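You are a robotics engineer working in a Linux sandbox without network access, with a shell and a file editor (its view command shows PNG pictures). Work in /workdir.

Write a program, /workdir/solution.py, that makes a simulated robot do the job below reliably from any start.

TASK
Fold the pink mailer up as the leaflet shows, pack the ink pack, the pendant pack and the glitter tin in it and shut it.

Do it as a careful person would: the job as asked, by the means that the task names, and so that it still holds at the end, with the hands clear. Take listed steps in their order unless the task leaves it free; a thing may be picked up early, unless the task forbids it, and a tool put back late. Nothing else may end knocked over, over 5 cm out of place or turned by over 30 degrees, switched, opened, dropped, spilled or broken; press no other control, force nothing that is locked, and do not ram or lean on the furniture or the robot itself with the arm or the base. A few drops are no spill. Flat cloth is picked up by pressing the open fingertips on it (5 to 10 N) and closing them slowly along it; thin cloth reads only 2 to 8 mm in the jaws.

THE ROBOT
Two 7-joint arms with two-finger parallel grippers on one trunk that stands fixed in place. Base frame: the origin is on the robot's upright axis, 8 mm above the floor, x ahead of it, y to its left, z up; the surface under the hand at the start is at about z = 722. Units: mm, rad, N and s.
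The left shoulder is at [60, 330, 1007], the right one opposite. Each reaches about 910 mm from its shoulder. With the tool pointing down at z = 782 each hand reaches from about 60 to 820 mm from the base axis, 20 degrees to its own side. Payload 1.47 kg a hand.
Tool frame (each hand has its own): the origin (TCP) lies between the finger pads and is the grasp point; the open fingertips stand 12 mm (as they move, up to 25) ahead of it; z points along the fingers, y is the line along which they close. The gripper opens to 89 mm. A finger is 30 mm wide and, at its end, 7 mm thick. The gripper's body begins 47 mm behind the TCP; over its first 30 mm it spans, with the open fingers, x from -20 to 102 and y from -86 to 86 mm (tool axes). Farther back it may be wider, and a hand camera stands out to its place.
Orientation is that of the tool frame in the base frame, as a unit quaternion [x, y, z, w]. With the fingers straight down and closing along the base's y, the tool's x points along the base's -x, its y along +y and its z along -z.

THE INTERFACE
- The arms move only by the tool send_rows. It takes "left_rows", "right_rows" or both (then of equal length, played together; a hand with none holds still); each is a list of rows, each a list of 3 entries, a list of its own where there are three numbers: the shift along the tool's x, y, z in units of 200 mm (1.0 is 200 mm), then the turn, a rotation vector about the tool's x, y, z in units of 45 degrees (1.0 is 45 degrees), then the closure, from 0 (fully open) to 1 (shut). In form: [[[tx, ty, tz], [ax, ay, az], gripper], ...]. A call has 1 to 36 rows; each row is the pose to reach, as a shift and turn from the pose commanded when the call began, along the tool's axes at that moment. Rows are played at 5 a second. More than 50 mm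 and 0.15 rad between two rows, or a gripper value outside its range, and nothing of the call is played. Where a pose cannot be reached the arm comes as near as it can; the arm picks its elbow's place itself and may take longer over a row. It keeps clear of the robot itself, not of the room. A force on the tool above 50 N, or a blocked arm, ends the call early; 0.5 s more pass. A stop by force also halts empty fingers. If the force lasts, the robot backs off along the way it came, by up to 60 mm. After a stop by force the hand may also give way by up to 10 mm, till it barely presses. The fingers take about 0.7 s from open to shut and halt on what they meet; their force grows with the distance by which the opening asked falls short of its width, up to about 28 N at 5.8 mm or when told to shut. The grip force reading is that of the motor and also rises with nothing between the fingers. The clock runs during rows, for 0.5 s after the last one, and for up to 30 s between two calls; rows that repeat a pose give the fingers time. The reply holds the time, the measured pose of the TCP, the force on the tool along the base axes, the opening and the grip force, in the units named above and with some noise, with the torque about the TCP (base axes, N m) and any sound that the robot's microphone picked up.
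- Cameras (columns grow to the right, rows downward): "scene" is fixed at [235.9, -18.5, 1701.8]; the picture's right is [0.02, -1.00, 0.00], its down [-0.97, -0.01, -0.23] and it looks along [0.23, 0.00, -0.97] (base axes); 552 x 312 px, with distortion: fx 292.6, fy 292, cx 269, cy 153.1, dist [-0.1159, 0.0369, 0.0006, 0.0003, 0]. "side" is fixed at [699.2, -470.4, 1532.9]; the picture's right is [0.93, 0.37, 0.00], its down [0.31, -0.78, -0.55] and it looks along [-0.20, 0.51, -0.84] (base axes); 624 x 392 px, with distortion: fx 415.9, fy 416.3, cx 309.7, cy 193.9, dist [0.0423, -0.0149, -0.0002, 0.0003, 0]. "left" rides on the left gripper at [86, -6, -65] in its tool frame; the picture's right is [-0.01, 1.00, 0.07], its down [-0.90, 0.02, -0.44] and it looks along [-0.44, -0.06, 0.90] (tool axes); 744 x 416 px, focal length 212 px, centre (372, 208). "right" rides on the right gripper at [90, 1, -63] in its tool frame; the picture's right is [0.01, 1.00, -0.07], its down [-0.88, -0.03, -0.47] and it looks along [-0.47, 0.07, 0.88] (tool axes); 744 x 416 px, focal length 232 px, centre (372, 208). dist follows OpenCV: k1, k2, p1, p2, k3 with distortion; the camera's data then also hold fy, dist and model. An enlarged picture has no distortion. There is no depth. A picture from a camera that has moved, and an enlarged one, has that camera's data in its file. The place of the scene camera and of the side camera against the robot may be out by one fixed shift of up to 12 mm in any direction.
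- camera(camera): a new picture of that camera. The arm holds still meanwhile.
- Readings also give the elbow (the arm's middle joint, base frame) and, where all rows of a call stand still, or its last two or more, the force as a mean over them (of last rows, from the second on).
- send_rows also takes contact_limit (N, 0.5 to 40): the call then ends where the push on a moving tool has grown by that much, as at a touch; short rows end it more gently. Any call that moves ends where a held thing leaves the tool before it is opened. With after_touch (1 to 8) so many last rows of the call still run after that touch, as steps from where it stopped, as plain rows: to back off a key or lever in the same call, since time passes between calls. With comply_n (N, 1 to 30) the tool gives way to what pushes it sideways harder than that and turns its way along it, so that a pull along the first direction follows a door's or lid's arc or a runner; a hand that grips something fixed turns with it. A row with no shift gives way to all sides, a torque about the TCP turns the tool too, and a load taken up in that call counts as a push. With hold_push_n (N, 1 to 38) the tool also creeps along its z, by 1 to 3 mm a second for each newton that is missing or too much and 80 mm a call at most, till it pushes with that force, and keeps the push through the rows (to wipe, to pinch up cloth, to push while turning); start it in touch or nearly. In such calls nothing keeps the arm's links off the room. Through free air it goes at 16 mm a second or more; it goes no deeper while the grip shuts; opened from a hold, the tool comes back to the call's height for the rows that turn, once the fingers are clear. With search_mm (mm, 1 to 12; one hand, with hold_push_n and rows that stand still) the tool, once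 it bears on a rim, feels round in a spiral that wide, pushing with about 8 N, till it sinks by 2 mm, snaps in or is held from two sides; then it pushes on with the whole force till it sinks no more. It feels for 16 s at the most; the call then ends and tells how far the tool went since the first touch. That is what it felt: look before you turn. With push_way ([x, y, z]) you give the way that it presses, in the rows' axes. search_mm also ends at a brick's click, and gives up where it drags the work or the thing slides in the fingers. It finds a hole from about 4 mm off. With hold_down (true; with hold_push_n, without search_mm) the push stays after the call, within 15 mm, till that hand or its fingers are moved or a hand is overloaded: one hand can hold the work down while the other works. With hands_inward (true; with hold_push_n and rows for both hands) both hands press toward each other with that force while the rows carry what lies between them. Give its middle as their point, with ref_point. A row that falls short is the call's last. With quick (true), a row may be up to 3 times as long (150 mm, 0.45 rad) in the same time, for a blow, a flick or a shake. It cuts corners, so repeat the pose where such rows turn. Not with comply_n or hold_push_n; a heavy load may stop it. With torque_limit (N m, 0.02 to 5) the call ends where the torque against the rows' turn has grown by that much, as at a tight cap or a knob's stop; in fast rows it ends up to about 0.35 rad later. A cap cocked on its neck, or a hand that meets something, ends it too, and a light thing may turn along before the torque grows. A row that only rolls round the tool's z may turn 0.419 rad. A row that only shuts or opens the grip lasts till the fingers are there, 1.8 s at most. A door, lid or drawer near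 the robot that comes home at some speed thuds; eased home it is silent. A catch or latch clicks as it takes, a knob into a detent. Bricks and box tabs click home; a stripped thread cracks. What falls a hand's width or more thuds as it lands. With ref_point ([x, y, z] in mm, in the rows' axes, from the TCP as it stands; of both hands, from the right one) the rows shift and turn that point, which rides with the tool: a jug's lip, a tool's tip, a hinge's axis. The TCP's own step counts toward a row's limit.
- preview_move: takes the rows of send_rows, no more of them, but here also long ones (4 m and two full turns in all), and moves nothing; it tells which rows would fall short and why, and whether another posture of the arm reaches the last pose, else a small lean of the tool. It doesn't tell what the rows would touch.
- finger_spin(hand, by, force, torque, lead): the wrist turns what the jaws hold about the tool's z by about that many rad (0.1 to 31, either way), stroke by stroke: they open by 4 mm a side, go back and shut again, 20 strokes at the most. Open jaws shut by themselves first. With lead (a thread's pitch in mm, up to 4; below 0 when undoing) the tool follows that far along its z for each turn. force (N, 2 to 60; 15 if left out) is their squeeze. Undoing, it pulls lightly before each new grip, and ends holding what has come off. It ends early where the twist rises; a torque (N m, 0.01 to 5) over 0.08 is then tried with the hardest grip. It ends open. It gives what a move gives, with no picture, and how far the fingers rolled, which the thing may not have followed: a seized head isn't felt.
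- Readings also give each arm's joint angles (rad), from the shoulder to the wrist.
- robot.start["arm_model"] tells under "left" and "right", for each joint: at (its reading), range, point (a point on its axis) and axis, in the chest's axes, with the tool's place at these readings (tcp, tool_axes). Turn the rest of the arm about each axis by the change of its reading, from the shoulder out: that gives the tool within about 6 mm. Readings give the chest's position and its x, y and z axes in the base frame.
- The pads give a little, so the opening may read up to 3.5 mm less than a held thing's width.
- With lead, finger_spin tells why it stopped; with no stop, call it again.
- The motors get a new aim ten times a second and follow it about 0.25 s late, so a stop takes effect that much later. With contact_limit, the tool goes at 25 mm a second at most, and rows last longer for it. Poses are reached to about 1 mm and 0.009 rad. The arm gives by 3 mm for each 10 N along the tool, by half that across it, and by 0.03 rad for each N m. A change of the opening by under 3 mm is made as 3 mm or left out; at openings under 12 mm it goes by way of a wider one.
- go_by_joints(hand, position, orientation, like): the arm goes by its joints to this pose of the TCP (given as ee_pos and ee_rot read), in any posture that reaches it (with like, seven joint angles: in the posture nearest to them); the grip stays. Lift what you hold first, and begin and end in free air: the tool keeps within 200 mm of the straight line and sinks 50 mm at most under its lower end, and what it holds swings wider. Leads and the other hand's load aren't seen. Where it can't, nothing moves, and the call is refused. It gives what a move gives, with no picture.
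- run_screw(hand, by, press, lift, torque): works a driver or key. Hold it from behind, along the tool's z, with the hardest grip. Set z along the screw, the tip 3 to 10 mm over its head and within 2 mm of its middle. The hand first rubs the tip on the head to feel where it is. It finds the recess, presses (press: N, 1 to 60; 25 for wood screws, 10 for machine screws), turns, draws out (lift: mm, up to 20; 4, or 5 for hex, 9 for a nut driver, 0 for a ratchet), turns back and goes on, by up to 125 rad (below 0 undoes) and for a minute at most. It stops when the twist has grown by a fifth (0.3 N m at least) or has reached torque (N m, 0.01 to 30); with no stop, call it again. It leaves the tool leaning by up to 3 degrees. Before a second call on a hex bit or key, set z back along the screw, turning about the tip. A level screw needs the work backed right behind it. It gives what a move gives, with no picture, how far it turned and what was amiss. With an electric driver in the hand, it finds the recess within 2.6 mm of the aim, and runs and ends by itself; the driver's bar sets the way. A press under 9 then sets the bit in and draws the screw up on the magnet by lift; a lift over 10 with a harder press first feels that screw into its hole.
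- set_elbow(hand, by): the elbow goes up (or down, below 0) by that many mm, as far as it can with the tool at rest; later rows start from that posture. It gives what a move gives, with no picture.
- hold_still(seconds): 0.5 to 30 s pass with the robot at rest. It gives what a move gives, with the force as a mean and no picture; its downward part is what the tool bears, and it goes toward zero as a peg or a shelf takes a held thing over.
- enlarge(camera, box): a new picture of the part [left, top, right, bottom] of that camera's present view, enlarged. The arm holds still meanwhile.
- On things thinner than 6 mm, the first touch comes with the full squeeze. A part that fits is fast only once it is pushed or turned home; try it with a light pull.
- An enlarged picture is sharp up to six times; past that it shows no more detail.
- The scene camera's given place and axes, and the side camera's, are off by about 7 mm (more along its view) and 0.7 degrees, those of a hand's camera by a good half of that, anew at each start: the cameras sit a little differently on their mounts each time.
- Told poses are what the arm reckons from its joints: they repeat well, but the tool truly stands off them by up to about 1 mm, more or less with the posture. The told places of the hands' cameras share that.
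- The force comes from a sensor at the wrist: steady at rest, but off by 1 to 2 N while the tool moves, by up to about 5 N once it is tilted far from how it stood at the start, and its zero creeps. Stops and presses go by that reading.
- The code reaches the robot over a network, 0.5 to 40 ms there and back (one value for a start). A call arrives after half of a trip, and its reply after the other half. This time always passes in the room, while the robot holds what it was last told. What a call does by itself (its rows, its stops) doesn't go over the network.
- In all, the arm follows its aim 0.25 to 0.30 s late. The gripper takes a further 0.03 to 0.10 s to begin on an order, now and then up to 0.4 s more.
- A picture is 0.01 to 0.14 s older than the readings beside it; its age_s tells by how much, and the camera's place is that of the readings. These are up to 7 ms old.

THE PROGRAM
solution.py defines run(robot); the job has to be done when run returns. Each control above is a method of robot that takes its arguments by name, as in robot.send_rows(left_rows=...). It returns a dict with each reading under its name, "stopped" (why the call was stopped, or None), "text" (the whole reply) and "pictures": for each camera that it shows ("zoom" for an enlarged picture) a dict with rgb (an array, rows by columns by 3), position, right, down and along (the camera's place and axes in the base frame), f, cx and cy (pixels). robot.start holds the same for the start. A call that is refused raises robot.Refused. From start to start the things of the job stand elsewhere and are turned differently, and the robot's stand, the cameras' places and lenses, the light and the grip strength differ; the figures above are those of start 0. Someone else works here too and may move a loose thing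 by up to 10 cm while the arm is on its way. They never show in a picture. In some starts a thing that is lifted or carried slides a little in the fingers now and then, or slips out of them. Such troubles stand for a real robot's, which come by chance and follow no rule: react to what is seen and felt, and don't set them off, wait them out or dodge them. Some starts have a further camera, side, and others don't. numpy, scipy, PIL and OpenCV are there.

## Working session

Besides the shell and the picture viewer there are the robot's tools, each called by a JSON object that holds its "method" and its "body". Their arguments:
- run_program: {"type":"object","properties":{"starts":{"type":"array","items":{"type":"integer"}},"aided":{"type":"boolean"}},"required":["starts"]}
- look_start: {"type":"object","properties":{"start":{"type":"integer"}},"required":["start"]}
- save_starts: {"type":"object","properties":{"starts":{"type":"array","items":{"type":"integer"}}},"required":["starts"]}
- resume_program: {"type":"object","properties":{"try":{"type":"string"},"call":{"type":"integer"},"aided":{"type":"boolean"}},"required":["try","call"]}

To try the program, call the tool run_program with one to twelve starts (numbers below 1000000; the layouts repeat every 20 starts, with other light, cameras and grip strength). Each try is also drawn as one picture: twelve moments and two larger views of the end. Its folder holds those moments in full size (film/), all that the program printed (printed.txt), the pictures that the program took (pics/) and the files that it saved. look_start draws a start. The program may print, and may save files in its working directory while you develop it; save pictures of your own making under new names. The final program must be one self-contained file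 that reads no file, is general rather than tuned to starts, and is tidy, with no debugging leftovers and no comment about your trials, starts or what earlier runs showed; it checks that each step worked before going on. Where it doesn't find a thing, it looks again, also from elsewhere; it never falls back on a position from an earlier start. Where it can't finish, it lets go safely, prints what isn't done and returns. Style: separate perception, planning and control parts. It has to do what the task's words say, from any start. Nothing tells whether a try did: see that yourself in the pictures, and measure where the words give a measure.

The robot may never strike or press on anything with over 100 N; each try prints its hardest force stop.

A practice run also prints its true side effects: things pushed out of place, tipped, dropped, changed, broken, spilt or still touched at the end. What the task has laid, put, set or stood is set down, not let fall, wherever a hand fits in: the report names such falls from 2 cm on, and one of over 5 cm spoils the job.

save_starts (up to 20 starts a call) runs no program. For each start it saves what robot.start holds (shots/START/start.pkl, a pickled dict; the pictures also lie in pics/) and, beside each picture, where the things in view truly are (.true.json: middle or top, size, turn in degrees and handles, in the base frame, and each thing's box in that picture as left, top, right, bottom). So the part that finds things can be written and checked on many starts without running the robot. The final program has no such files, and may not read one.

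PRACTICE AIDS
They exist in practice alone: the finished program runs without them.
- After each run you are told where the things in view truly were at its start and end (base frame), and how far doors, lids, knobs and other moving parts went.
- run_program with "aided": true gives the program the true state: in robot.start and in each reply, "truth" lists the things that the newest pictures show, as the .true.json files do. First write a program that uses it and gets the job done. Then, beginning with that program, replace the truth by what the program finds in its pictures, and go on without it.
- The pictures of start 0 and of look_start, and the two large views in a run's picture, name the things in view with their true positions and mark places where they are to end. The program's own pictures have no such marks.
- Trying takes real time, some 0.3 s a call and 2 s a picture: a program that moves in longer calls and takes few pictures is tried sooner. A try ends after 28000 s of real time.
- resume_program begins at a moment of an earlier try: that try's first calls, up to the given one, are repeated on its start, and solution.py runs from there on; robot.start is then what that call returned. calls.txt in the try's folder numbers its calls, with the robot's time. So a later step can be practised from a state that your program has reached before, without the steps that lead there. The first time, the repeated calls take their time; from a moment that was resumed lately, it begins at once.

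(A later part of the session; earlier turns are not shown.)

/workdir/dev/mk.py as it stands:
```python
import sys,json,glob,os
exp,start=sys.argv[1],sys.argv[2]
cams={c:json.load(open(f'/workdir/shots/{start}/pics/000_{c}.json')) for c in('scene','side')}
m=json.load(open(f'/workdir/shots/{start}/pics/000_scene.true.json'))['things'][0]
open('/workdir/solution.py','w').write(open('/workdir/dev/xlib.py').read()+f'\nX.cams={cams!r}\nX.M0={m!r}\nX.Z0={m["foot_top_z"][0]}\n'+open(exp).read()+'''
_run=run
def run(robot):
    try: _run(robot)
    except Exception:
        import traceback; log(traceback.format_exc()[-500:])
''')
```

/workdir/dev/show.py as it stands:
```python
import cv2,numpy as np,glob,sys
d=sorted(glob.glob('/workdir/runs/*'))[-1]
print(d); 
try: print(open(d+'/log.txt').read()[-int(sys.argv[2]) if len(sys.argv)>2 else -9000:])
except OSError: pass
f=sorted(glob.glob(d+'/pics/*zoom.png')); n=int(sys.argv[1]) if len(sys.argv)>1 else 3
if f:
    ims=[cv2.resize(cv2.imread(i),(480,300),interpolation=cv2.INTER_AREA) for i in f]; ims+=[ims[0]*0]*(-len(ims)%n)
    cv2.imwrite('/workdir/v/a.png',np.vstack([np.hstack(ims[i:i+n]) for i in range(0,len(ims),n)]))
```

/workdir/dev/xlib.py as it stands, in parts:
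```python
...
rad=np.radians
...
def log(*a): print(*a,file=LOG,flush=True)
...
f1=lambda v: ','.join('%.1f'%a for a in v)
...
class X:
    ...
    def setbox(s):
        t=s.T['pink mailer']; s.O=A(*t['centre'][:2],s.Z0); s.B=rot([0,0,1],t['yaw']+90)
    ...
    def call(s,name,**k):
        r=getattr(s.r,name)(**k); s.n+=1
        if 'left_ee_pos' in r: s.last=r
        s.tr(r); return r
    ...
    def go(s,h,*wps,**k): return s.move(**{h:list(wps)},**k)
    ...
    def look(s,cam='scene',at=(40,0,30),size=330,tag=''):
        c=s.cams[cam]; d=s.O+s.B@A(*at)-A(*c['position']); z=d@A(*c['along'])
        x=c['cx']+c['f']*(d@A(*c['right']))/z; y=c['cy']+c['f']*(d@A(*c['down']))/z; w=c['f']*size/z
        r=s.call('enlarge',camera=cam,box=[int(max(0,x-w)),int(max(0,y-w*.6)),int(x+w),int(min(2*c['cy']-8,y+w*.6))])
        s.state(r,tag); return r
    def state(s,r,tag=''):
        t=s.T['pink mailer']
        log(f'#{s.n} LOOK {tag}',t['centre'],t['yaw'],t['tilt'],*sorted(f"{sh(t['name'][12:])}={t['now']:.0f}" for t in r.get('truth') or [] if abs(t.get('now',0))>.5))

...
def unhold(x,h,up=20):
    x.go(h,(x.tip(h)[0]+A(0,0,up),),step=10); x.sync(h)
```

View /workdir/runs/020_start1/film.png

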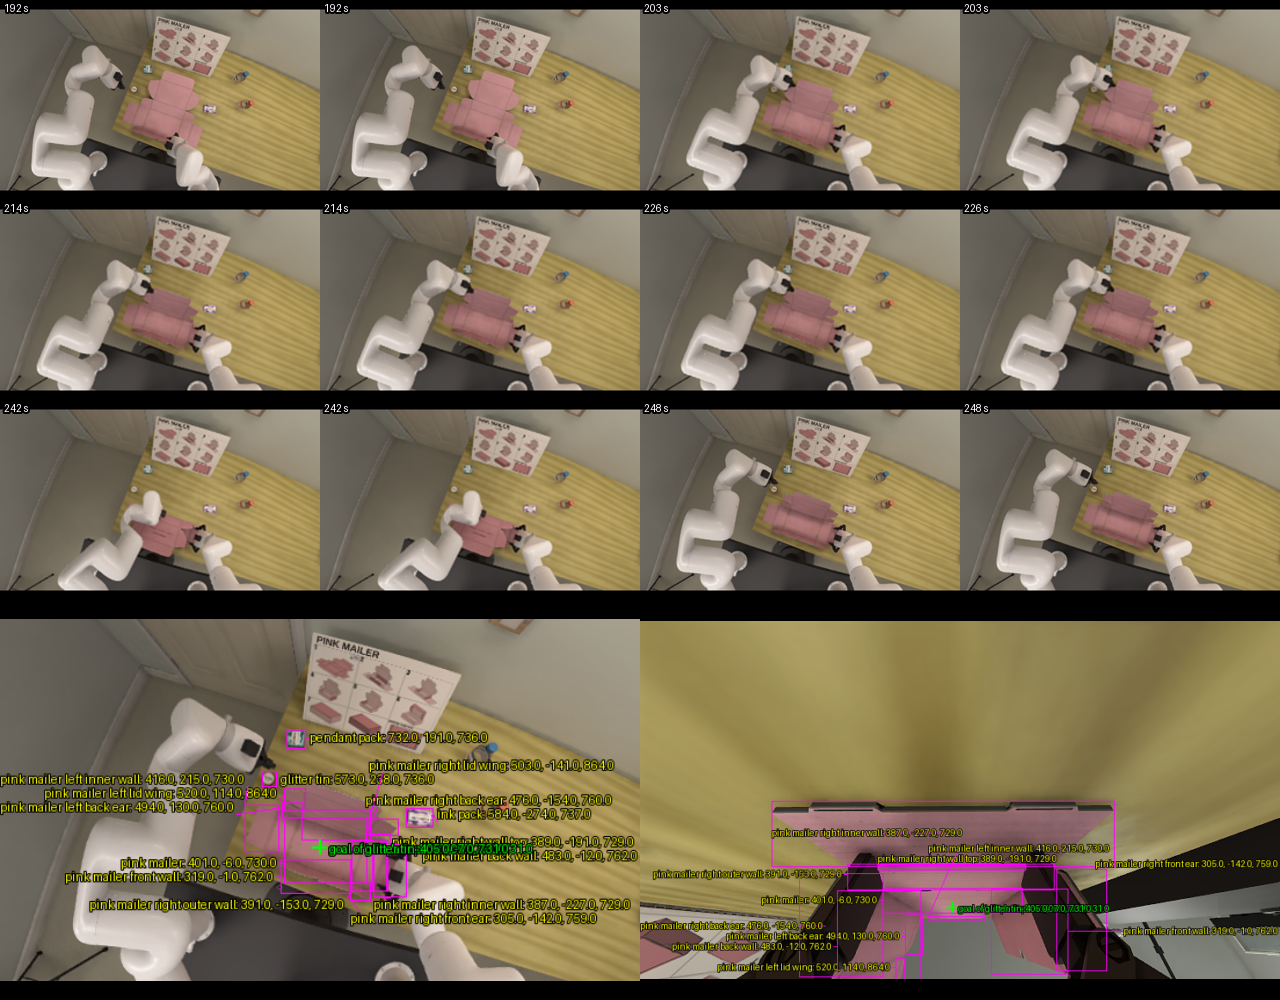

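```bash
cd /workdir && cat > dev/kin.py <<'E'
import numpy as np,pickle,json
from scipy.spatial.transform import Rotation as Rot
A=lambda *a: np.array(a,float); rad=np.radians
def rod(a,t):
    K=np.array([[0,-a[2],a[1]],[a[2],0,-a[0]],[-a[1],a[0],0]]); return np.eye(3)+np.sin(t)*K+(1-np.cos(t))*K@K
def rot(axis,deg):
    axis=np.array(axis,float); return rod(axis/np.linalg.norm(axis),rad(deg))
def frame(z,x):
    z=np.array(z,float); z/=np.linalg.norm(z); x=np.array(x,float); x=x-z*(x@z); x/=np.linalg.norm(x)
    return np.c_[x,np.cross(z,x),z]
def DN(deg): return frame([0,0,-1],[np.cos(rad(deg)),np.sin(rad(deg)),0])
class Arm:
    def __init__(s,start,h):
        m=start['arm_model'][h]; s.q0=A(*m['at']); s.lim=np.array(m['range']); s.P=np.array(m['point'])+start['chest position']; s.Ax=np.array(m['axis']); s.Ax/=np.linalg.norm(s.Ax,axis=1)[:,None]
        s.t=A(*m['tcp'])+start['chest position']; s.R=np.array(m['tool_axes']).T
    def fk(s,q):
        R=np.eye(3); t=np.zeros(3); P=[];X=[]
        for p,a,d in zip(s.P,s.Ax,q-s.q0):
            P.append(R@p+t); X.append(R@a); R=R@rod(a,d); t=P[-1]-R@p
        return R@s.t+t,R@s.R,np.array(P),np.array(X)
    def ik(s,p,R,q,n=60,free7=False):
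        q=q.copy()
        for i in range(n):
            t,Rt,P,X=s.fk(q); e=np.r_[(p-t)/300,Rot.from_matrix(R@Rt.T).as_rotvec()]
            err=np.linalg.norm(e)
            if err<1e-3: break
            J=np.r_[np.cross(X,t-P).T/300,X.T]
            q+=J.T@np.linalg.solve(J@J.T+1e-3*np.eye(6),e*min(1,.15/err))
            k=6 if free7 else 7
            q[:k]=np.clip(q,*s.lim.T)[:k]
        return q,err
def layouts():
    for i in range(20):
        st=pickle.load(open(f'/workdir/shots/{i}/start.pkl','rb'))
        m=[t for t in json.load(open(f'/workdir/shots/{i}/pics/000_scene.true.json'))['things'] if t['name']=='pink mailer'][0]
        yield i,st,A(*m['centre'][:2],m['foot_top_z'][0]),m['yaw']+90
E
cat > /tmp/k1.py <<'E'
import sys; sys.path.insert(0,'/workdir/dev')
from kin import *
np.set_printoptions(precision=1,suppress=True,linewidth=200)
for i,st,O,yaw in layouts():
    B=rot([0,0,1],yaw); line=f'{i:2d} {O[0]:.0f} {O[1]:5.0f} {yaw:4.0f} |'
    for az in(180,0):
      for h,s in(('left',1),('right',-1)):
        a=Arm(st,h); q=a.q0
        for tip,lean in(((0,110,60),0),((0,150,130),40),((0,240,8),50)):
            R=B@rot([1,0,0],-s*lean)@DN(az); p=O+B@(A(*tip)*[1,s,1])-25*R[:,2]
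            q,e=a.ik(p,R,q,free7=True); line+=f' {np.degrees(q[6]):5.0f}'+('!' if e>.01 else ' ')
        line+='|'
    print(line,q)
E
python3 /tmp/k1.py
```

```text
 0 375    10  -11 |  -160   -218   -256 |  -130   -162   -204 |    21    -39    -74 |  -288   -310   -347 | [ 1.2 -1.1 -2.2  2.9 -1.   0.4 -6. ]
 1 401    -6   -6 |  -156   -214   -253 |  -142   -185   -220 |    25    -35    -71 |  -325   -341   -371 | [ 1.4 -1.  -2.   2.7 -0.3  0.4 -6.5]
 2 429   -29    4 |  -116   -144   -171 |  -160   -215   -252 |  -274   -296   -327 |    22    -36    -69 | [ 0.2  0.5 -0.5  2.3  1.1  1.2 -1.2]
 3 425    29    5 |  -152   -181   -208 |  -161   -213   -250 |  -286   -315   -343 |    23    -33    -69 | [ 0.5  0.5 -0.6  2.3  1.3  1.3 -1.2]
 4 388    39   -9 |  -164   -194   -213 |  -134   -178   -218 |    18    -38    -77 |  -318   -333   -369 | [ 1.5 -0.9 -2.   2.9 -0.3  0.2 -6.4]
 5 405   -71   -1 |  -144   -206   -249 |  -152   -190   -215 |    37    -26    -68 |  -313   -338   -362 | [ 1.3 -1.3 -1.9  2.5 -0.6  0.8 -6.3]
 6 397    66    0 |  -122   -151   -176 |  -146   -200   -251 |    29     -7    -32 |    36    -22    -71 | [ 0.9  0.4 -0.9  2.5  1.5  1.2 -1.2]
 7 442  -100   -2 |  -139   -206   -241 |  -137   -165   -186 |    38    -26    -62 |  -293   -322   -347 | [-1.9  1.7  1.3  2.3 -1.   1.2 -6.1]
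 8 439   -40   15 |  -145   -166   -202 |  -181   -227   -250 |  -267   -284   -318 |     1    -46    -70 | [ 0.2  0.7 -0.5  1.9  1.1  1.4 -1.2]
 9 450    20   -9 |  -143   -184   -201 |  -113   -142   -169 |     4    -41    -70 |  -273   -295   -326 | [-1.9  1.6  1.1  2.6 -1.3  0.8 -5.7]
10 432    64  -14 |  -186   -229   -254 |  -124   -199   -252 |     3    -46    -71 |  -304   -379   -432 | [ 0.3  0.2 -0.3  2.8  1.7  0.9 -7.5]
11 370    21   -3 |  -111   -143   -170 |  -140   -185   -221 |    32     16    -10 |  -324   -334   -366 | [ 1.4 -1.  -2.1  2.8 -0.4  0.4 -6.4]
12 407   116  -19 |  -191   -211   -218 |  -111   -194   -257 |    -4    -54    -76 |  -291   -374   -437 | [ 0.6  0.1 -0.3  2.9  2.1  0.8 -7.6]
13 475   -31   11 |  -150   -199   -248 |  -180   -222   -246 |  -290   -317   -343 |     0    -42    -66 | [ 0.3  0.7 -0.6  1.9  1.1  1.5 -1.2]
14 390    30   -5 |  -128   -157   -180 |  -136   -206   -254 |    22    -14    -38 |  -317   -385   -435 | [ 0.5  0.3 -0.6  2.7  1.4  1.1 -7.6]
15 459   -84   21 |  -133   -194   -266 |  -198   -233   -249 |  -269   -281   -315 |   -14    -52    -68 | [ 0.1  0.9 -0.5  1.6  1.   1.6 -1.2]
16 356    -7   -1 |  -141   -160   -189 |  -140   -179   -212 |    37    -14    -53 |  -303   -327   -356 | [ 1.3 -1.2 -2.   2.7 -0.8  0.6 -6.2]
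17 429  -114   12 |  -127   -199   -251 |  -142   -172   -191 |  -307   -379   -431 |    -4    -54    -77 | [ 0.3  0.9 -0.9  1.9  1.1  1.7 -1.4]
18 420    79  -34 |  -158   -186   -202 |  -100   -131   -152 |   -39    -62    -72 |  -281   -304   -330 | [ 2.7 -1.1 -2.6  3.1 -0.4 -1.4 -5.8]
19 446   -35    2 |  -158   -205   -250 |  -132   -163   -184 |  -339   -385   -430 |    14    -34    -73 | [ 0.6  0.7 -1.   2.2  1.3  1.5 -1.3]
```

```bash
cd /workdir
cat dev/e5.py
cat >> dev/xlib.py <<'E'
SG={'left':1,'right':-1}
def LEAN(h,az,out=0,fwd=0):
    s=SG[h]; return rot([0,1,0],-fwd)@rot([1,0,0],-s*out)@DN(s*az)
def gripfront(x,h,a=75,v=45):
    s=SG[h]; R=LEAN(h,90,20); u=-71.4-52*np.cos(rad(a))
    x.go(h,([u,s*(v+25),105],R,.5),([u,s*v,38],))
    x.go(h,([-73,s*v,38],None,.8),([-71.4,s*v,38],None,1),([-71.4,s*v,38],None,1),([-71.4,s*v,38],None,1),([-71.4,s*v,36],),tag='grip')
def earpose(h,back,a,phi,r,hh,R):
    s=SG[h]; k=1 if back else -1
    eh=A(k*np.cos(rad(a)),0,np.sin(rad(a))); ei=A(-k*np.sin(rad(a)),0,np.cos(rad(a))); eo=A(0,s,0)
    c,sn=np.cos(rad(phi)),np.sin(rad(phi)); n=sn*eo-c*ei
    off=max(abs(n@R[:,0])*15.5+abs(n@R[:,1])*6,abs(n@R[:,0])*8+abs(n@R[:,1])*13+10*(n@R[:,2]))+1.5
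    return (A(k*71.4,s*110,1.5)+hh*eh+r*(c*eo+sn*ei)+n*off,R,1)
def backear(x,h,top=170):
    s=SG[h]; I=np.interp
    w=[earpose(h,1,I(p,[40,100],[85,68]),p,42,I(p,[0,90,150],[24,20,14]),LEAN(h,90,I(p,[60,120],[40,12]),I(p,[20,70],[0,12]))) for p in range(0,top+1,10)]
    x.go(h,([125,s*230,110],w[0][1],1),([125,s*152,26],))
    x.go(h,*w[:5],step=12,tag='e40'); x.look('scene',(40,s*110,40),130)
    x.go(h,*w[5:10],step=12,tag='e90'); x.look('scene',(40,s*110,40),130)
    x.go(h,*w[10:],step=12,tag='etop'); x.look('side',(40,s*110,40),130)
    x.go(h,*w[:6:-1],step=12); x.go(h,(w[7][0]-w[7][1][:,2]*90,))
def frontear(x,h,top=170):
    s=SG[h]; I=np.interp
    w=[earpose(h,0,90,p,40,35,LEAN(h,90,10)) for p in range(-30,top+1,10)]
    x.go(h,(w[0][0]+A(0,10,65),w[0][1],1),w[0])
    x.go(h,*w,step=12,tag='ftop'); x.look('side',(-40,s*110,40),130)
    x.go(h,*w[:9:-1],step=12); x.go(h,(w[10][0]+A(0,20,80),))
E
cat > dev/e11.py <<'E'
def run(robot):
    x=X(robot)
    def LK(t): x.look('scene',(20,0,40),240,t); x.setbox()
    LK('')
    unhold(x,'right'); x.go('right',([0,-215,110],))
    gripfront(x,'right',71); LK('')
    backear(x,'left'); LK('')
    frontear(x,'left'); LK('')
    x.go('right',([-75,-45,38],None,.5),([-80,-45,38],),([-85,-70,105],),([0,-220,130],))
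    gripfront(x,'left',71); LK('')
    backear(x,'right',160); LK('')
    frontear(x,'right',160); LK('')
E
python3 dev/mk.py dev/e11.py 1
```

```text
def run(robot):
    x=X(robot); x.setbox()
    RL=rot([1,0,0],-22)@DN(90)
    x.jump('left',[0,80,200],RL,like=[1.15,-.3,-.6,2.0,-.2,1.3,2.4])
    x.go('right',([-150,-100,200],DN(180)))
    hold2(x,'left',[15,20],RL,bias=(4,0,0))
    def LK(t): x.look('side',(-60,0,30),170,t); return x.T['front wall']['now']
    walk(x,'right',[-139,-20,0],[1,0,0],67.6,[0,-1,0],40)
    if LK('')<5: return
    P=lambda u,w: A(u-15.5,-45,w-13)
    def force(t):
        x.call('hold_still',seconds=1); log('   F',f1(x.F('right')),f1(x.tip('right')[0]-P(0,0))); return LK(t)
    x.go('right',(P(-130,20),),(P(-143,3),),step=5); force('rel')
    if x.T['front wall']['now']<5: walk(x,'right',[-139,-20,0],[1,0,0],67.6,[0,-1,0],40)
    for top in(60,90,110,130,150):
        w=[(P(-143,3),)]+[(P(-71.4-66*np.cos(rad(b))-1.5*np.sin(rad(b)),67*np.sin(rad(b))-11),) for b in range(20,min(top,90)+1,10)]
        for b in range(100,top+1,10):
            w.append((P(-71.4-55*np.cos(rad(b))-1.5*np.sin(rad(b)),1.5+55*np.sin(rad(b))-1.5*np.cos(rad(b))),))
        x.go('right',*(w[3:] if x.tip('right')[0][2]>0 else w),step=8); force(f'top{top}')
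        x.go('right',*w[::-1],step=8)
        if force('rel')<8: return
        if top==60: x.go('left',([15,20,40],)); hold2(x,'left',[35,85],RL,1)
        if top==90:
            x.call('hold_still',seconds=15); LK('later')
    x.call('hold_still',seconds=15); LK('later')
```

{"method": "resume_program", "body": {"try": "020_start1", "call": 142, "aided": true}}

```text
start 1: the program ran to its end; ended at 306 s after 42 calls; force stops 0; side effects: gift mailer front is still touched; picture: runs/021_start1/film.png
truly, at the start (base frame, mm): pink mailer middle [401.0, -6.0, 729.0], turned -96.0 degrees; ink pack middle [584.0, -274.0, 737.0], turned 99.0 degrees; pink mailer inside top [405.0, -6.0, 731.0], turned -96.0 degrees; pendant pack middle [732.0, 191.0, 736.0], turned 12.0 degrees; glitter tin middle [573.0, 238.0, 736.0], turned -98.0 degrees; pink mailer right back ear middle [489.0, -159.0, 729.0], turned to 0.0 degrees (shut 90.0, open 0.0); pink mailer right outer wall middle [385.0, -153.0, 729.0], turned to 0.0 degrees (shut 90.0, open 0.0); pink mailer right wall top middle [381.0, -190.0, 729.0], turned to 0.0 degrees (shut 90.0, open 0.0); pink mailer right inner wall middle [377.0, -226.0, 729.0], turned to 0.0 degrees (shut 90.0, open 0.0); pink mailer left wall top middle [420.0, 178.0, 729.0], turned to 0.0 degrees (shut 90.0, open 0.0); pink mailer left outer wall middle [417.0, 141.0, 729.0], turned to 0.0 degrees (shut 90.0, open 0.0); pink mailer left inner wall middle [424.0, 214.0, 729.0], turned to 0.0 degrees (shut 90.0, open 0.0); pink mailer left back ear middle [520.0, 124.0, 729.0], turned to 0.0 degrees (shut 90.0, open 0.0); pink mailer back wall middle [506.0, -17.0, 729.0], turned to -0.0 degrees (shut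 90.0, open 0.0); pink mailer right front ear middle [282.0, -136.0, 729.0], turned to -0.0 degrees (shut 90.0, open 0.0); pink mailer right lid wing middle [597.0, -156.0, 729.0], turned to 0.0 degrees (shut 90.0, open 0.0)
truly, at the end (base frame, mm): pink mailer middle [401.0, -8.0, 729.0], turned -94.0 degrees; ink pack middle [584.0, -274.0, 737.0], turned 99.0 degrees; pink mailer inside top [405.0, -8.0, 731.0], turned -94.0 degrees; pendant pack middle [732.0, 191.0, 736.0], turned 12.0 degrees; glitter tin middle [573.0, 238.0, 736.0], turned -98.0 degrees; pink mailer front wall middle [329.0, -2.0, 763.0], turned to 89.9 degrees (shut 90.0, open 0.0); pink mailer left front ear middle [370.0, 106.0, 762.0], turned to 87.1 degrees (shut 90.0, open 0.0); pink mailer right front ear middle [353.0, -120.0, 762.0], turned to 80.2 degrees (shut 90.0, open 0.0); pink mailer left outer wall middle [411.0, 140.0, 730.0], turned to 0.3 degrees (shut 90.0, open 0.0); pink mailer right back ear middle [444.0, -124.0, 771.0], turned to 83.7 degrees (shut 90.0, open 0.0); pink mailer left back ear middle [460.0, 101.0, 771.0], turned to 85.7 degrees (shut 90.0, open 0.0); pink mailer right outer wall middle [390.0, -155.0, 730.0], turned to 0.0 degrees (shut 90.0, open 0.0); pink mailer right lid wing middle [506.0, -143.0, 862.0], turned to 0.5 degrees (shut 90.0, open 0.0); pink mailer right wall top middle [388.0, -192.0, 730.0], turned to -0.1 degrees (shut 90.0, open 0.0); pink mailer left wall top middle [414.0, 177.0, 730.0], turned to 0.2 degrees (shut 90.0, open 0.0); pink mailer back wall middle [483.0, -13.0, 762.0], turned to 71.4 degrees (shut 90.0, open 0.0)
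truly, parts that move: pink mailer right back ear turns from 90 (shut) to 0 (open) degrees: 0 at the start, -13.2 to 157 on the way, 83.7 at the end; pink mailer right outer wall turns from 90 (shut) to 0 (open) degrees: 0 at the start, -2.9 to 0.3 on the way, 0 at the end; pink mailer right wall top turns from 90 (shut) to 0 (open) degrees: 0 at the start, -0.2 to 0.9 on the way, -0.1 at the end; pink mailer right inner wall turns from 90 (shut) to 0 (open) degrees: 0 at the start, 0 to 1.3 on the way, 0.1 at the end; pink mailer left wall top turns from 90 (shut) to 0 (open) degrees: 0 at the start, 0 to 0.2 on the way, 0.2 at the end; pink mailer left outer wall turns from 90 (shut) to 0 (open) degrees: 0 at the start, 0 to 0.3 on the way, 0.3 at the end; pink mailer left inner wall turns from 90 (shut) to 0 (open) degrees: 0 at the start, 0 to 0.1 on the way, 0.1 at the end; pink mailer left back ear turns from 90 (shut) to 0 (open) degrees: 0 at the start, -13.2 to 167 on the way, 85.7 at the end
```

```bash
cd /workdir && python3 dev/show.py 4
```

```text
/workdir/runs/021_start1
#1 LOOK  [401.0, -6.0, 730.0] -94.0 0 BW=72 FW=71 LBE=-5 RBE=-5 RFE=-9
#5 grip r -70.8,-45.1,37.7 e 0.6,-0.1,1.7 F -0.9,-1.2,4.6 gap 2.9  
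#6 LOOK  [402.0, -7.0, 729.0] -94.0 0 BW=71 FW=90 L=2 LBE=-5 LFE=-8 RBE=-5 RFE=-9
#8 e40 l 57.9,152.5,25.0 F -0.7,0.4,0.8 oF -0.6,-0.2,3.8  
#9 LOOK  [400.0, -6.0, 730.0] -93.0 0 BW=94 FW=90 LBE=30 LFE=-8 RFE=-9
#10 e90 l 37.7,125.8,34.0 F -2.0,1.1,1.3 oF 0.2,-1.9,4.1  
#11 LOOK  [403.0, -9.0, 729.0] -95.0 0 BW=89 FW=90 LBE=86 LFE=-8 LLW=1 RFE=-9
#12 etop l 63.4,69.8,19.5 F -1.6,0.4,1.0 oF -0.2,-1.7,4.2  
#13 LOOK  [403.0, -9.0, 729.0] -95.0 0 BW=68 FW=90 L=2 LBE=167 LFE=-8 LLW=1 RFE=-9
#16 LOOK  [402.0, -8.0, 729.0] -94.0 0 BW=68 FW=90 LBE=86 LFE=-8 LLW=1 RFE=-9
#18 ftop l -49.7,72.7,36.9 F -0.0,0.5,0.0 oF 0.0,-1.6,4.1  
#19 LOOK  [401.0, -8.0, 729.0] -94.0 0 BW=68 FW=90 LBE=86 LFE=170 RBE=-5 RFE=-9
#22 LOOK  [401.0, -8.0, 730.0] -94.0 0 BW=68 FW=90 LBE=86 LFE=87 LLW=1 RFE=-9
#25 grip l -71.4,45.2,38.7 e 0.0,0.2,2.7 F -2.4,0.4,5.6 gap 2.9  
#26 LOOK  [400.0, -8.0, 729.0] -94.0 0 BW=68 FW=90 LBE=86 LFE=87 RBE=-5 RFE=-9
#28 e40 r 58.2,-152.5,24.6 F 2.5,-0.1,-1.3 oF -2.3,0.9,6.0  
#29 LOOK  [399.0, -9.0, 730.0] -95.0 0 BW=92 FW=90 LBE=86 LFE=87 RBE=30 RFE=-9
#30 e90 r 38.6,-129.3,33.1 e 0.3,-3.8,-1.0 F 1.8,-5.8,-1.5 oF -1.8,5.2,6.0  
#31 LOOK  [404.0, -4.0, 731.0] -92.0 1 BW=92 FW=91 LBE=86 LFE=87 RBE=77 RFE=-9 RLW=6
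#32 etop r 55.0,-74.5,23.5 F -0.0,0.3,-0.1 oF -1.4,2.0,5.6  
#33 LOOK  [402.0, -7.0, 730.0] -94.0 0 BW=73 FW=90 L=1 LBE=86 LFE=87 RBE=157 RFE=-9
#36 LOOK  [402.0, -8.0, 730.0] -94.0 0 FW=90 LBE=86 LFE=87 RBE=84 RFE=-9
#38 ftop r -41.8,-78.7,36.8 F 1.3,-0.1,-0.6 oF -1.4,1.8,5.9  
#39 LOOK  [401.0, -7.0, 730.0] -94.0 0 BW=71 FW=90 LBE=86 LFE=87 RBE=84 RFE=156
#42 LOOK  [401.0, -8.0, 729.0] -94.0 0 BW=71 FW=90 LBE=86 LFE=87 RBE=84 RFE=80
```

View /workdir/v/a.png

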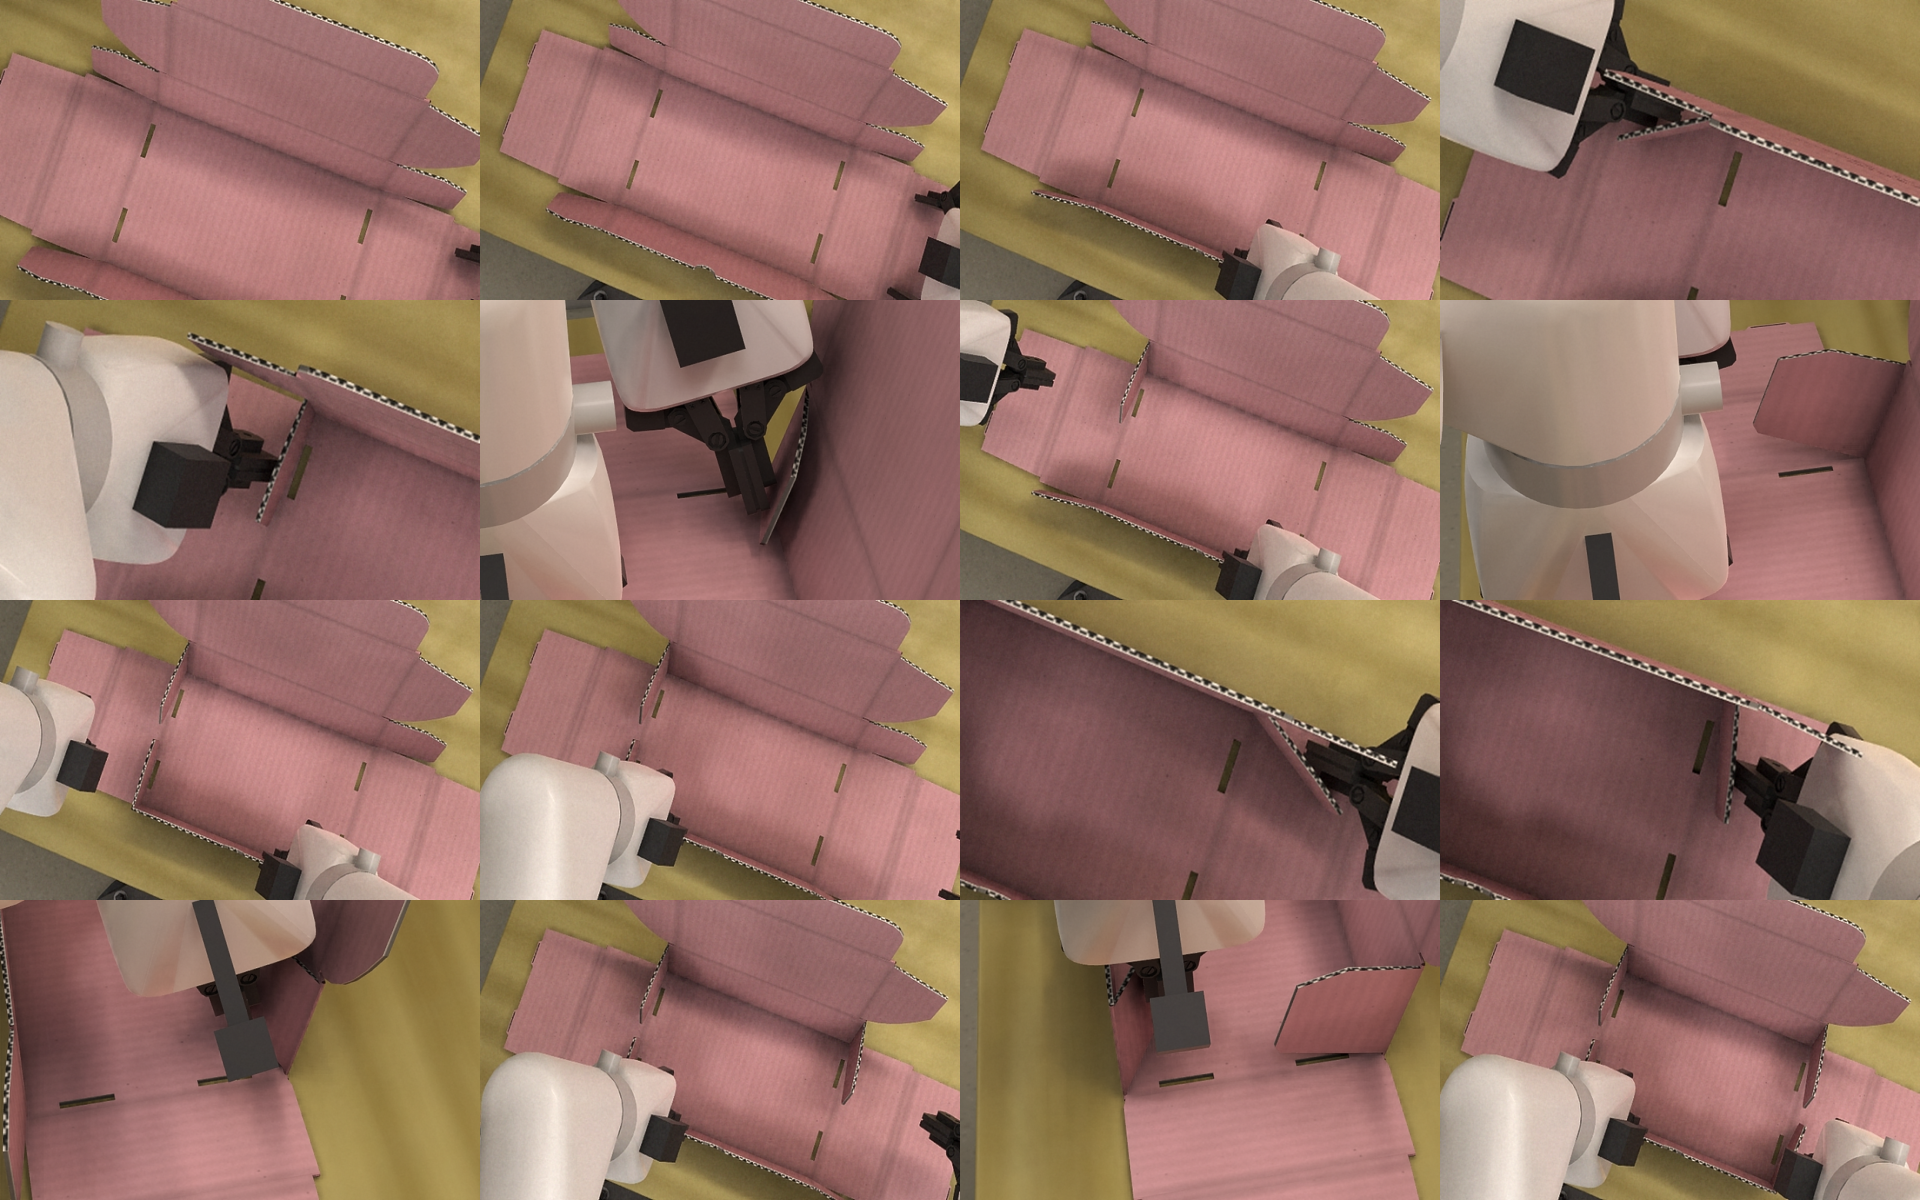

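```bash
cd /workdir
cat >> dev/xlib.py <<'E'
def ztip(g): return 25-54.4+np.sqrt(55**2-(g/2-8.5)**2)
def handlook(x,h,box=(152,100,592,375)):
    x.state(x.call('enlarge',camera=h,box=list(box)))
def tiltbox(x,h,deg,lift,v=45):
    s=SG[h]; T=rot([1,0,0],-s*deg); c=A(0,s*113,0)
    x.go(h,(c+T@(A(-71.4,s*v,36)-c)+A(0,0,lift),T@LEAN(h,90,20),1),step=4,astep=.02,tag='tilt')
def flappose(h,a,r=128,u=-20):
    s=SG[h]; R=LEAN(h,0,42,15); n=A(0,s*np.sin(rad(a)),-np.cos(rad(a)))
    p=A(u,s*(113.3+r*np.cos(rad(a))),1.5+r*np.sin(rad(a)))+n*(1.5+max(0,(141-r)*np.tan(rad(48-a))))
    return (p+R[:,2]*10+R[:,1]*13*np.sign(R[:,1]@n),R,1)
def rollpose(h,d,u=-20):
    s=SG[h]; I=np.interp; r=I(d,[20,80],[52,35]); lean=I(d,[60,90,180],[42,35,0]); t=rad(d)
    V=113.3-6.6*np.sin(t/2)-r*np.sin(t)+1.5*np.cos(t); w=69.6+6.6*np.cos(t/2)+r*np.cos(t)+1.5*np.sin(t)
    R=LEAN(h,0,lean,15); g=(114.8-V)/np.cos(rad(lean)) if d>=80 else I(d,[0,80],[0,50])
    y=R[:,1]*np.sign(R[1,1]*s); n=A(0,s*np.cos(t),np.sin(t))
    p=A(u,s*V,w)+n*max(0,6*(y@n))+n*15*abs(R[:,0]@n)
    return (p+y*g/2+R[:,2]*(25-ztip(g)),R,1-g/89)
E
cat > dev/e12.py <<'E'
def run(robot):
    x=X(robot)
    def LK(t): x.look('scene',(0,-120,40),150,t)
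    LK(''); x.setbox()
    h='right'
    p=flappose(h,13)
    x.go(h,([-20,-300,120],p[1],1)); log(f1(x.last['right_joint angles']))
    tiltbox(x,'left',7,12); LK('tilted')
    x.go(h,(p[0]+A(0,-35,0),),p,tag='under'); handlook(x,h)
    x.go(h,flappose(h,16),flappose(h,19),step=5)
    tiltbox(x,'left',0,0); handlook(x,h)
    for a0,a1 in((20,45),(50,70),(75,90)):
        x.go(h,*[flappose(h,a) for a in range(a0,a1+1,5)],step=8,tag=f'a{a1}'); handlook(x,h)
    LK('')
    for a0,a1 in((10,60),(70,90),(100,120)):
        x.go(h,*[rollpose(h,a) for a in range(a0,a1+1,10)],step=3,tag=f'd{a1}'); handlook(x,h)
    LK(''); log(f1(x.last['right_joint angles']))
    for a0,a1 in((130,150),(160,180)):
        x.go(h,*[rollpose(h,a) for a in range(a0,a1+1,10)],step=3,astep=.03,tag=f'd{a1}'); handlook(x,h)
    LK('')
E
python3 dev/mk.py dev/e12.py 1
```

```text
(no output)
```

{"method": "resume_program", "body": {"try": "021_start1", "call": 184, "aided": true}}

```text
start 1: the program ran to its end; ended at 341 s after 28 calls; force stops 1, the hardest at 50 N; side effects: gift mailer front is still touched; gift mailer right side is still touched; gift mailer right inner is still touched; picture: runs/022_start1/film.png
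truly, at the start (base frame, mm): pink mailer middle [401.0, -6.0, 729.0], turned -96.0 degrees; ink pack middle [584.0, -274.0, 737.0], turned 99.0 degrees; pink mailer inside top [405.0, -6.0, 731.0], turned -96.0 degrees; pendant pack middle [732.0, 191.0, 736.0], turned 12.0 degrees; glitter tin middle [573.0, 238.0, 736.0], turned -98.0 degrees; pink mailer right back ear middle [489.0, -159.0, 729.0], turned to 0.0 degrees (shut 90.0, open 0.0); pink mailer right outer wall middle [385.0, -153.0, 729.0], turned to 0.0 degrees (shut 90.0, open 0.0); pink mailer right wall top middle [381.0, -190.0, 729.0], turned to 0.0 degrees (shut 90.0, open 0.0); pink mailer right inner wall middle [377.0, -226.0, 729.0], turned to 0.0 degrees (shut 90.0, open 0.0); pink mailer left wall top middle [420.0, 178.0, 729.0], turned to 0.0 degrees (shut 90.0, open 0.0); pink mailer left outer wall middle [417.0, 141.0, 729.0], turned to 0.0 degrees (shut 90.0, open 0.0); pink mailer left inner wall middle [424.0, 214.0, 729.0], turned to 0.0 degrees (shut 90.0, open 0.0); pink mailer left back ear middle [520.0, 124.0, 729.0], turned to 0.0 degrees (shut 90.0, open 0.0); pink mailer back wall middle [506.0, -17.0, 729.0], turned to -0.0 degrees (shut 90.0, open 0.0); pink mailer right front ear middle [282.0, -136.0, 729.0], turned to -0.0 degrees (shut 90.0, open 0.0); pink mailer right lid wing middle [597.0, -156.0, 729.0], turned to 0.0 degrees (shut 90.0, open 0.0)
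truly, at the end (base frame, mm): pink mailer middle [402.0, -11.0, 729.0], turned -94.0 degrees; ink pack middle [584.0, -274.0, 737.0], turned 99.0 degrees; pink mailer inside top [406.0, -11.0, 731.0], turned -94.0 degrees; pendant pack middle [732.0, 191.0, 736.0], turned 12.0 degrees; glitter tin middle [573.0, 238.0, 736.0], turned -98.0 degrees; pink mailer right inner wall middle [396.0, -93.0, 788.0], turned to 103.8 degrees (shut 90.0, open 0.0); pink mailer right wall top middle [394.0, -124.0, 801.0], turned to 14.6 degrees (shut 90.0, open 0.0); pink mailer right front ear middle [355.0, -118.0, 763.0], turned to 89.6 degrees (shut 90.0, open 0.0); pink mailer right outer wall middle [394.0, -124.0, 764.0], turned to 89.5 degrees (shut 90.0, open 0.0); pink mailer front wall middle [330.0, -6.0, 763.0], turned to 89.2 degrees (shut 90.0, open 0.0); pink mailer left front ear middle [371.0, 103.0, 763.0], turned to 87.0 degrees (shut 90.0, open 0.0); pink mailer right back ear middle [442.0, -124.0, 769.0], turned to 89.5 degrees (shut 90.0, open 0.0); pink mailer left outer wall middle [412.0, 136.0, 730.0], turned to 0.5 degrees (shut 90.0, open 0.0); pink mailer left back ear middle [458.0, 98.0, 769.0], turned to 85.7 degrees (shut 90.0, open 0.0); pink mailer right lid wing middle [496.0, -146.0, 865.0], turned to 0.5 degrees (shut 90.0, open 0.0); pink mailer back wall middle [482.0, -17.0, 763.0], turned to 76.0 degrees (shut 90.0, open 0.0)
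truly, parts that move: pink mailer right back ear turns from 90 (shut) to 0 (open) degrees: 0 at the start, -5.2 to 157 on the way, 89.5 at the end; pink mailer right outer wall turns from 90 (shut) to 0 (open) degrees: 0 at the start, 0 to 90.7 on the way, 89.5 at the end; pink mailer right wall top turns from 90 (shut) to 0 (open) degrees: 0 at the start, -0.1 to 35.7 on the way, 14.6 at the end; pink mailer right inner wall turns from 90 (shut) to 0 (open) degrees: 0 at the start, 0 to 103.8 on the way, 103.8 at the end; pink mailer left wall top turns from 90 (shut) to 0 (open) degrees: 0 at the start, 0 to 0.2 on the way, 0.2 at the end; pink mailer left outer wall turns from 90 (shut) to 0 (open) degrees: 0 at the start, 0 to 6.2 on the way, 0.5 at the end; pink mailer left inner wall turns from 90 (shut) to 0 (open) degrees: 0 at the start, 0 to 0.1 on the way, 0.1 at the end; pink mailer left back ear turns from 90 (shut) to 0 (open) degrees: 0 at the start, -5.2 to 167 on the way, 85.7 at the end
```

```bash
cd /workdir && python3 dev/show.py 4
```

```text
/workdir/runs/022_start1
#1 LOOK  [401.0, -8.0, 729.0] -94.0 0 BW=71 FW=90 LBE=86 LFE=87 RBE=84 RFE=80
0.5,-0.7,-1.1,2.9,0.2,0.7,-0.6
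#3 tilt l -71.5,50.0,54.1 e -0.1,0.1,-1.9 F -1.8,-0.2,0.8 gap 2.9  
#4 LOOK tilted [400.0, -6.0, 747.0] -94.0 7 BW=71 FW=87 LBE=86 LFE=87 LOW=6 RFE=80
#5 under r -14.6,-272.7,5.9 F 1.5,0.8,-1.2 gap 0.8 stopped in row 6 (right hand): the force on the tool passed its limit at 50 N (the readings are from after the stops so far: 1, the hardest at 50 N
#6 LOOK  [401.0, -6.0, 746.0] -94.0 7 BW=71 FW=86 LBE=86 LFE=87 LOW=6 RFE=80
#7  r -16.7,-240.0,19.5 F 1.6,0.5,-1.0  stops so far: 1, the hardest at 50 N
#8 tilt l -70.3,45.3,37.7 e 1.1,0.3,1.7 F -2.6,3.2,10.0 gap 2.9  stops so far: 1, the hardest at 50 N
#9 LOOK  [402.0, -7.0, 730.0] -94.0 0 BW=71 FW=90 LBE=86 LFE=87 LOW=1 RBE=84 RFE=80 RIW=6 ROW=13 RWT=7
#10 a45 r -16.3,-208.6,75.3 F 0.8,-0.1,-1.6 oF -1.8,1.8,8.6  stops so far: 1, the hardest at 50 N
#11 LOOK  [403.0, -7.0, 730.0] -94.0 0 BW=71 FW=89 LBE=86 LFE=87 LOW=1 RBE=84 RFE=86 RIW=8 ROW=38 RWT=9
#12 a70 r -15.9,-162.2,106.6 F 1.5,-0.3,-0.7 oF -1.2,1.4,7.9  stops so far: 1, the hardest at 50 N
#13 LOOK  [403.0, -7.0, 730.0] -94.0 0 FW=89 LBE=86 LFE=87 LOW=1 RBE=84 RFE=88 RIW=7 ROW=64 RWT=8
#14 a90 r -16.6,-118.5,115.6 e -0.8,-0.7,1.7 F 0.6,-0.1,-1.1 oF -1.7,1.7,8.4  stops so far: 1, the hardest at 50 N
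#15 LOOK  [403.0, -7.0, 729.0] -94.0 0 FW=89 LBE=86 LFE=87 LOW=1 RBE=88 RFE=89 RIW=6 ROW=85 RWT=6
#16 LOOK  [403.0, -7.0, 729.0] -94.0 0 FW=89 LBE=86 LFE=87 LOW=1 RBE=88 RFE=89 RIW=6 ROW=85 RWT=6
#17 d60 r -16.1,-93.2,90.2 e 0.6,-2.3,2.7 F 0.6,-3.9,6.3 gap 38.7 oF -1.7,1.5,6.4  stops so far: 1, the hardest at 50 N
#18 LOOK  [402.0, -7.0, 729.0] -94.0 0 FW=90 LBE=86 LFE=87 LOW=1 RBE=96 RFE=90 RIW=15 ROW=90 RWT=36
#19 d90 r -14.0,-95.1,67.4 e 1.9,-2.0,3.2 F 3.1,-1.5,4.0 gap 50.7 oF -2.4,2.1,7.4  stops so far: 1, the hardest at 50 N
#20 LOOK  [402.0, -7.0, 729.0] -94.0 0 BW=72 FW=90 LBE=86 LFE=87 LOW=1 RBE=94 RFE=90 RIW=60 ROW=90 RWT=24
#21 d120 r -15.2,-90.5,61.1 e 2.5,3.2,10.1 F -9.1,-9.4,43.4 gap 49.7 oF -1.2,1.8,6.6  stops so far: 1, the hardest at 50 N
#22 LOOK  [402.0, -7.0, 729.0] -94.0 0 BW=73 FW=89 LBE=86 LFE=87 LOW=1 RBE=91 RFE=104 RIW=94 ROW=91 RWT=8
#23 LOOK  [402.0, -7.0, 729.0] -94.0 0 BW=73 FW=89 LBE=86 LFE=87 LOW=1 RBE=91 RFE=104 RIW=94 ROW=91 RWT=8
2.0,-0.3,-1.3,2.8,0.8,-0.1,-0.2
#24 d150 r -14.8,-91.9,56.4 e 4.6,8.0,16.0 F 3.4,5.3,21.2 gap 52.5 oF -1.1,-2.8,4.3  stops so far: 1, the hardest at 50 N
#25 LOOK  [402.0, -9.0, 729.0] -94.0 0 BW=75 FW=89 LBE=86 LFE=87 RBE=90 RFE=90 RIW=100 ROW=90 RWT=11
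#26 d180 r -15.1,-94.8,52.6 e 5.0,15.2,17.5 F -1.9,16.6,24.8 gap 51.5 oF -0.1,-6.6,2.4  stops so far: 1, the hardest at 50 N
#27 LOOK  [402.0, -11.0, 729.0] -94.0 0 BW=76 FW=89 LBE=86 LFE=87 RBE=90 RFE=90 RIW=104 ROW=90 RWT=14
#28 LOOK  [402.0, -11.0, 730.0] -94.0 0 BW=76 FW=89 LBE=86 LFE=87 RBE=90 RFE=90 RIW=104 ROW=90 RWT=14
```

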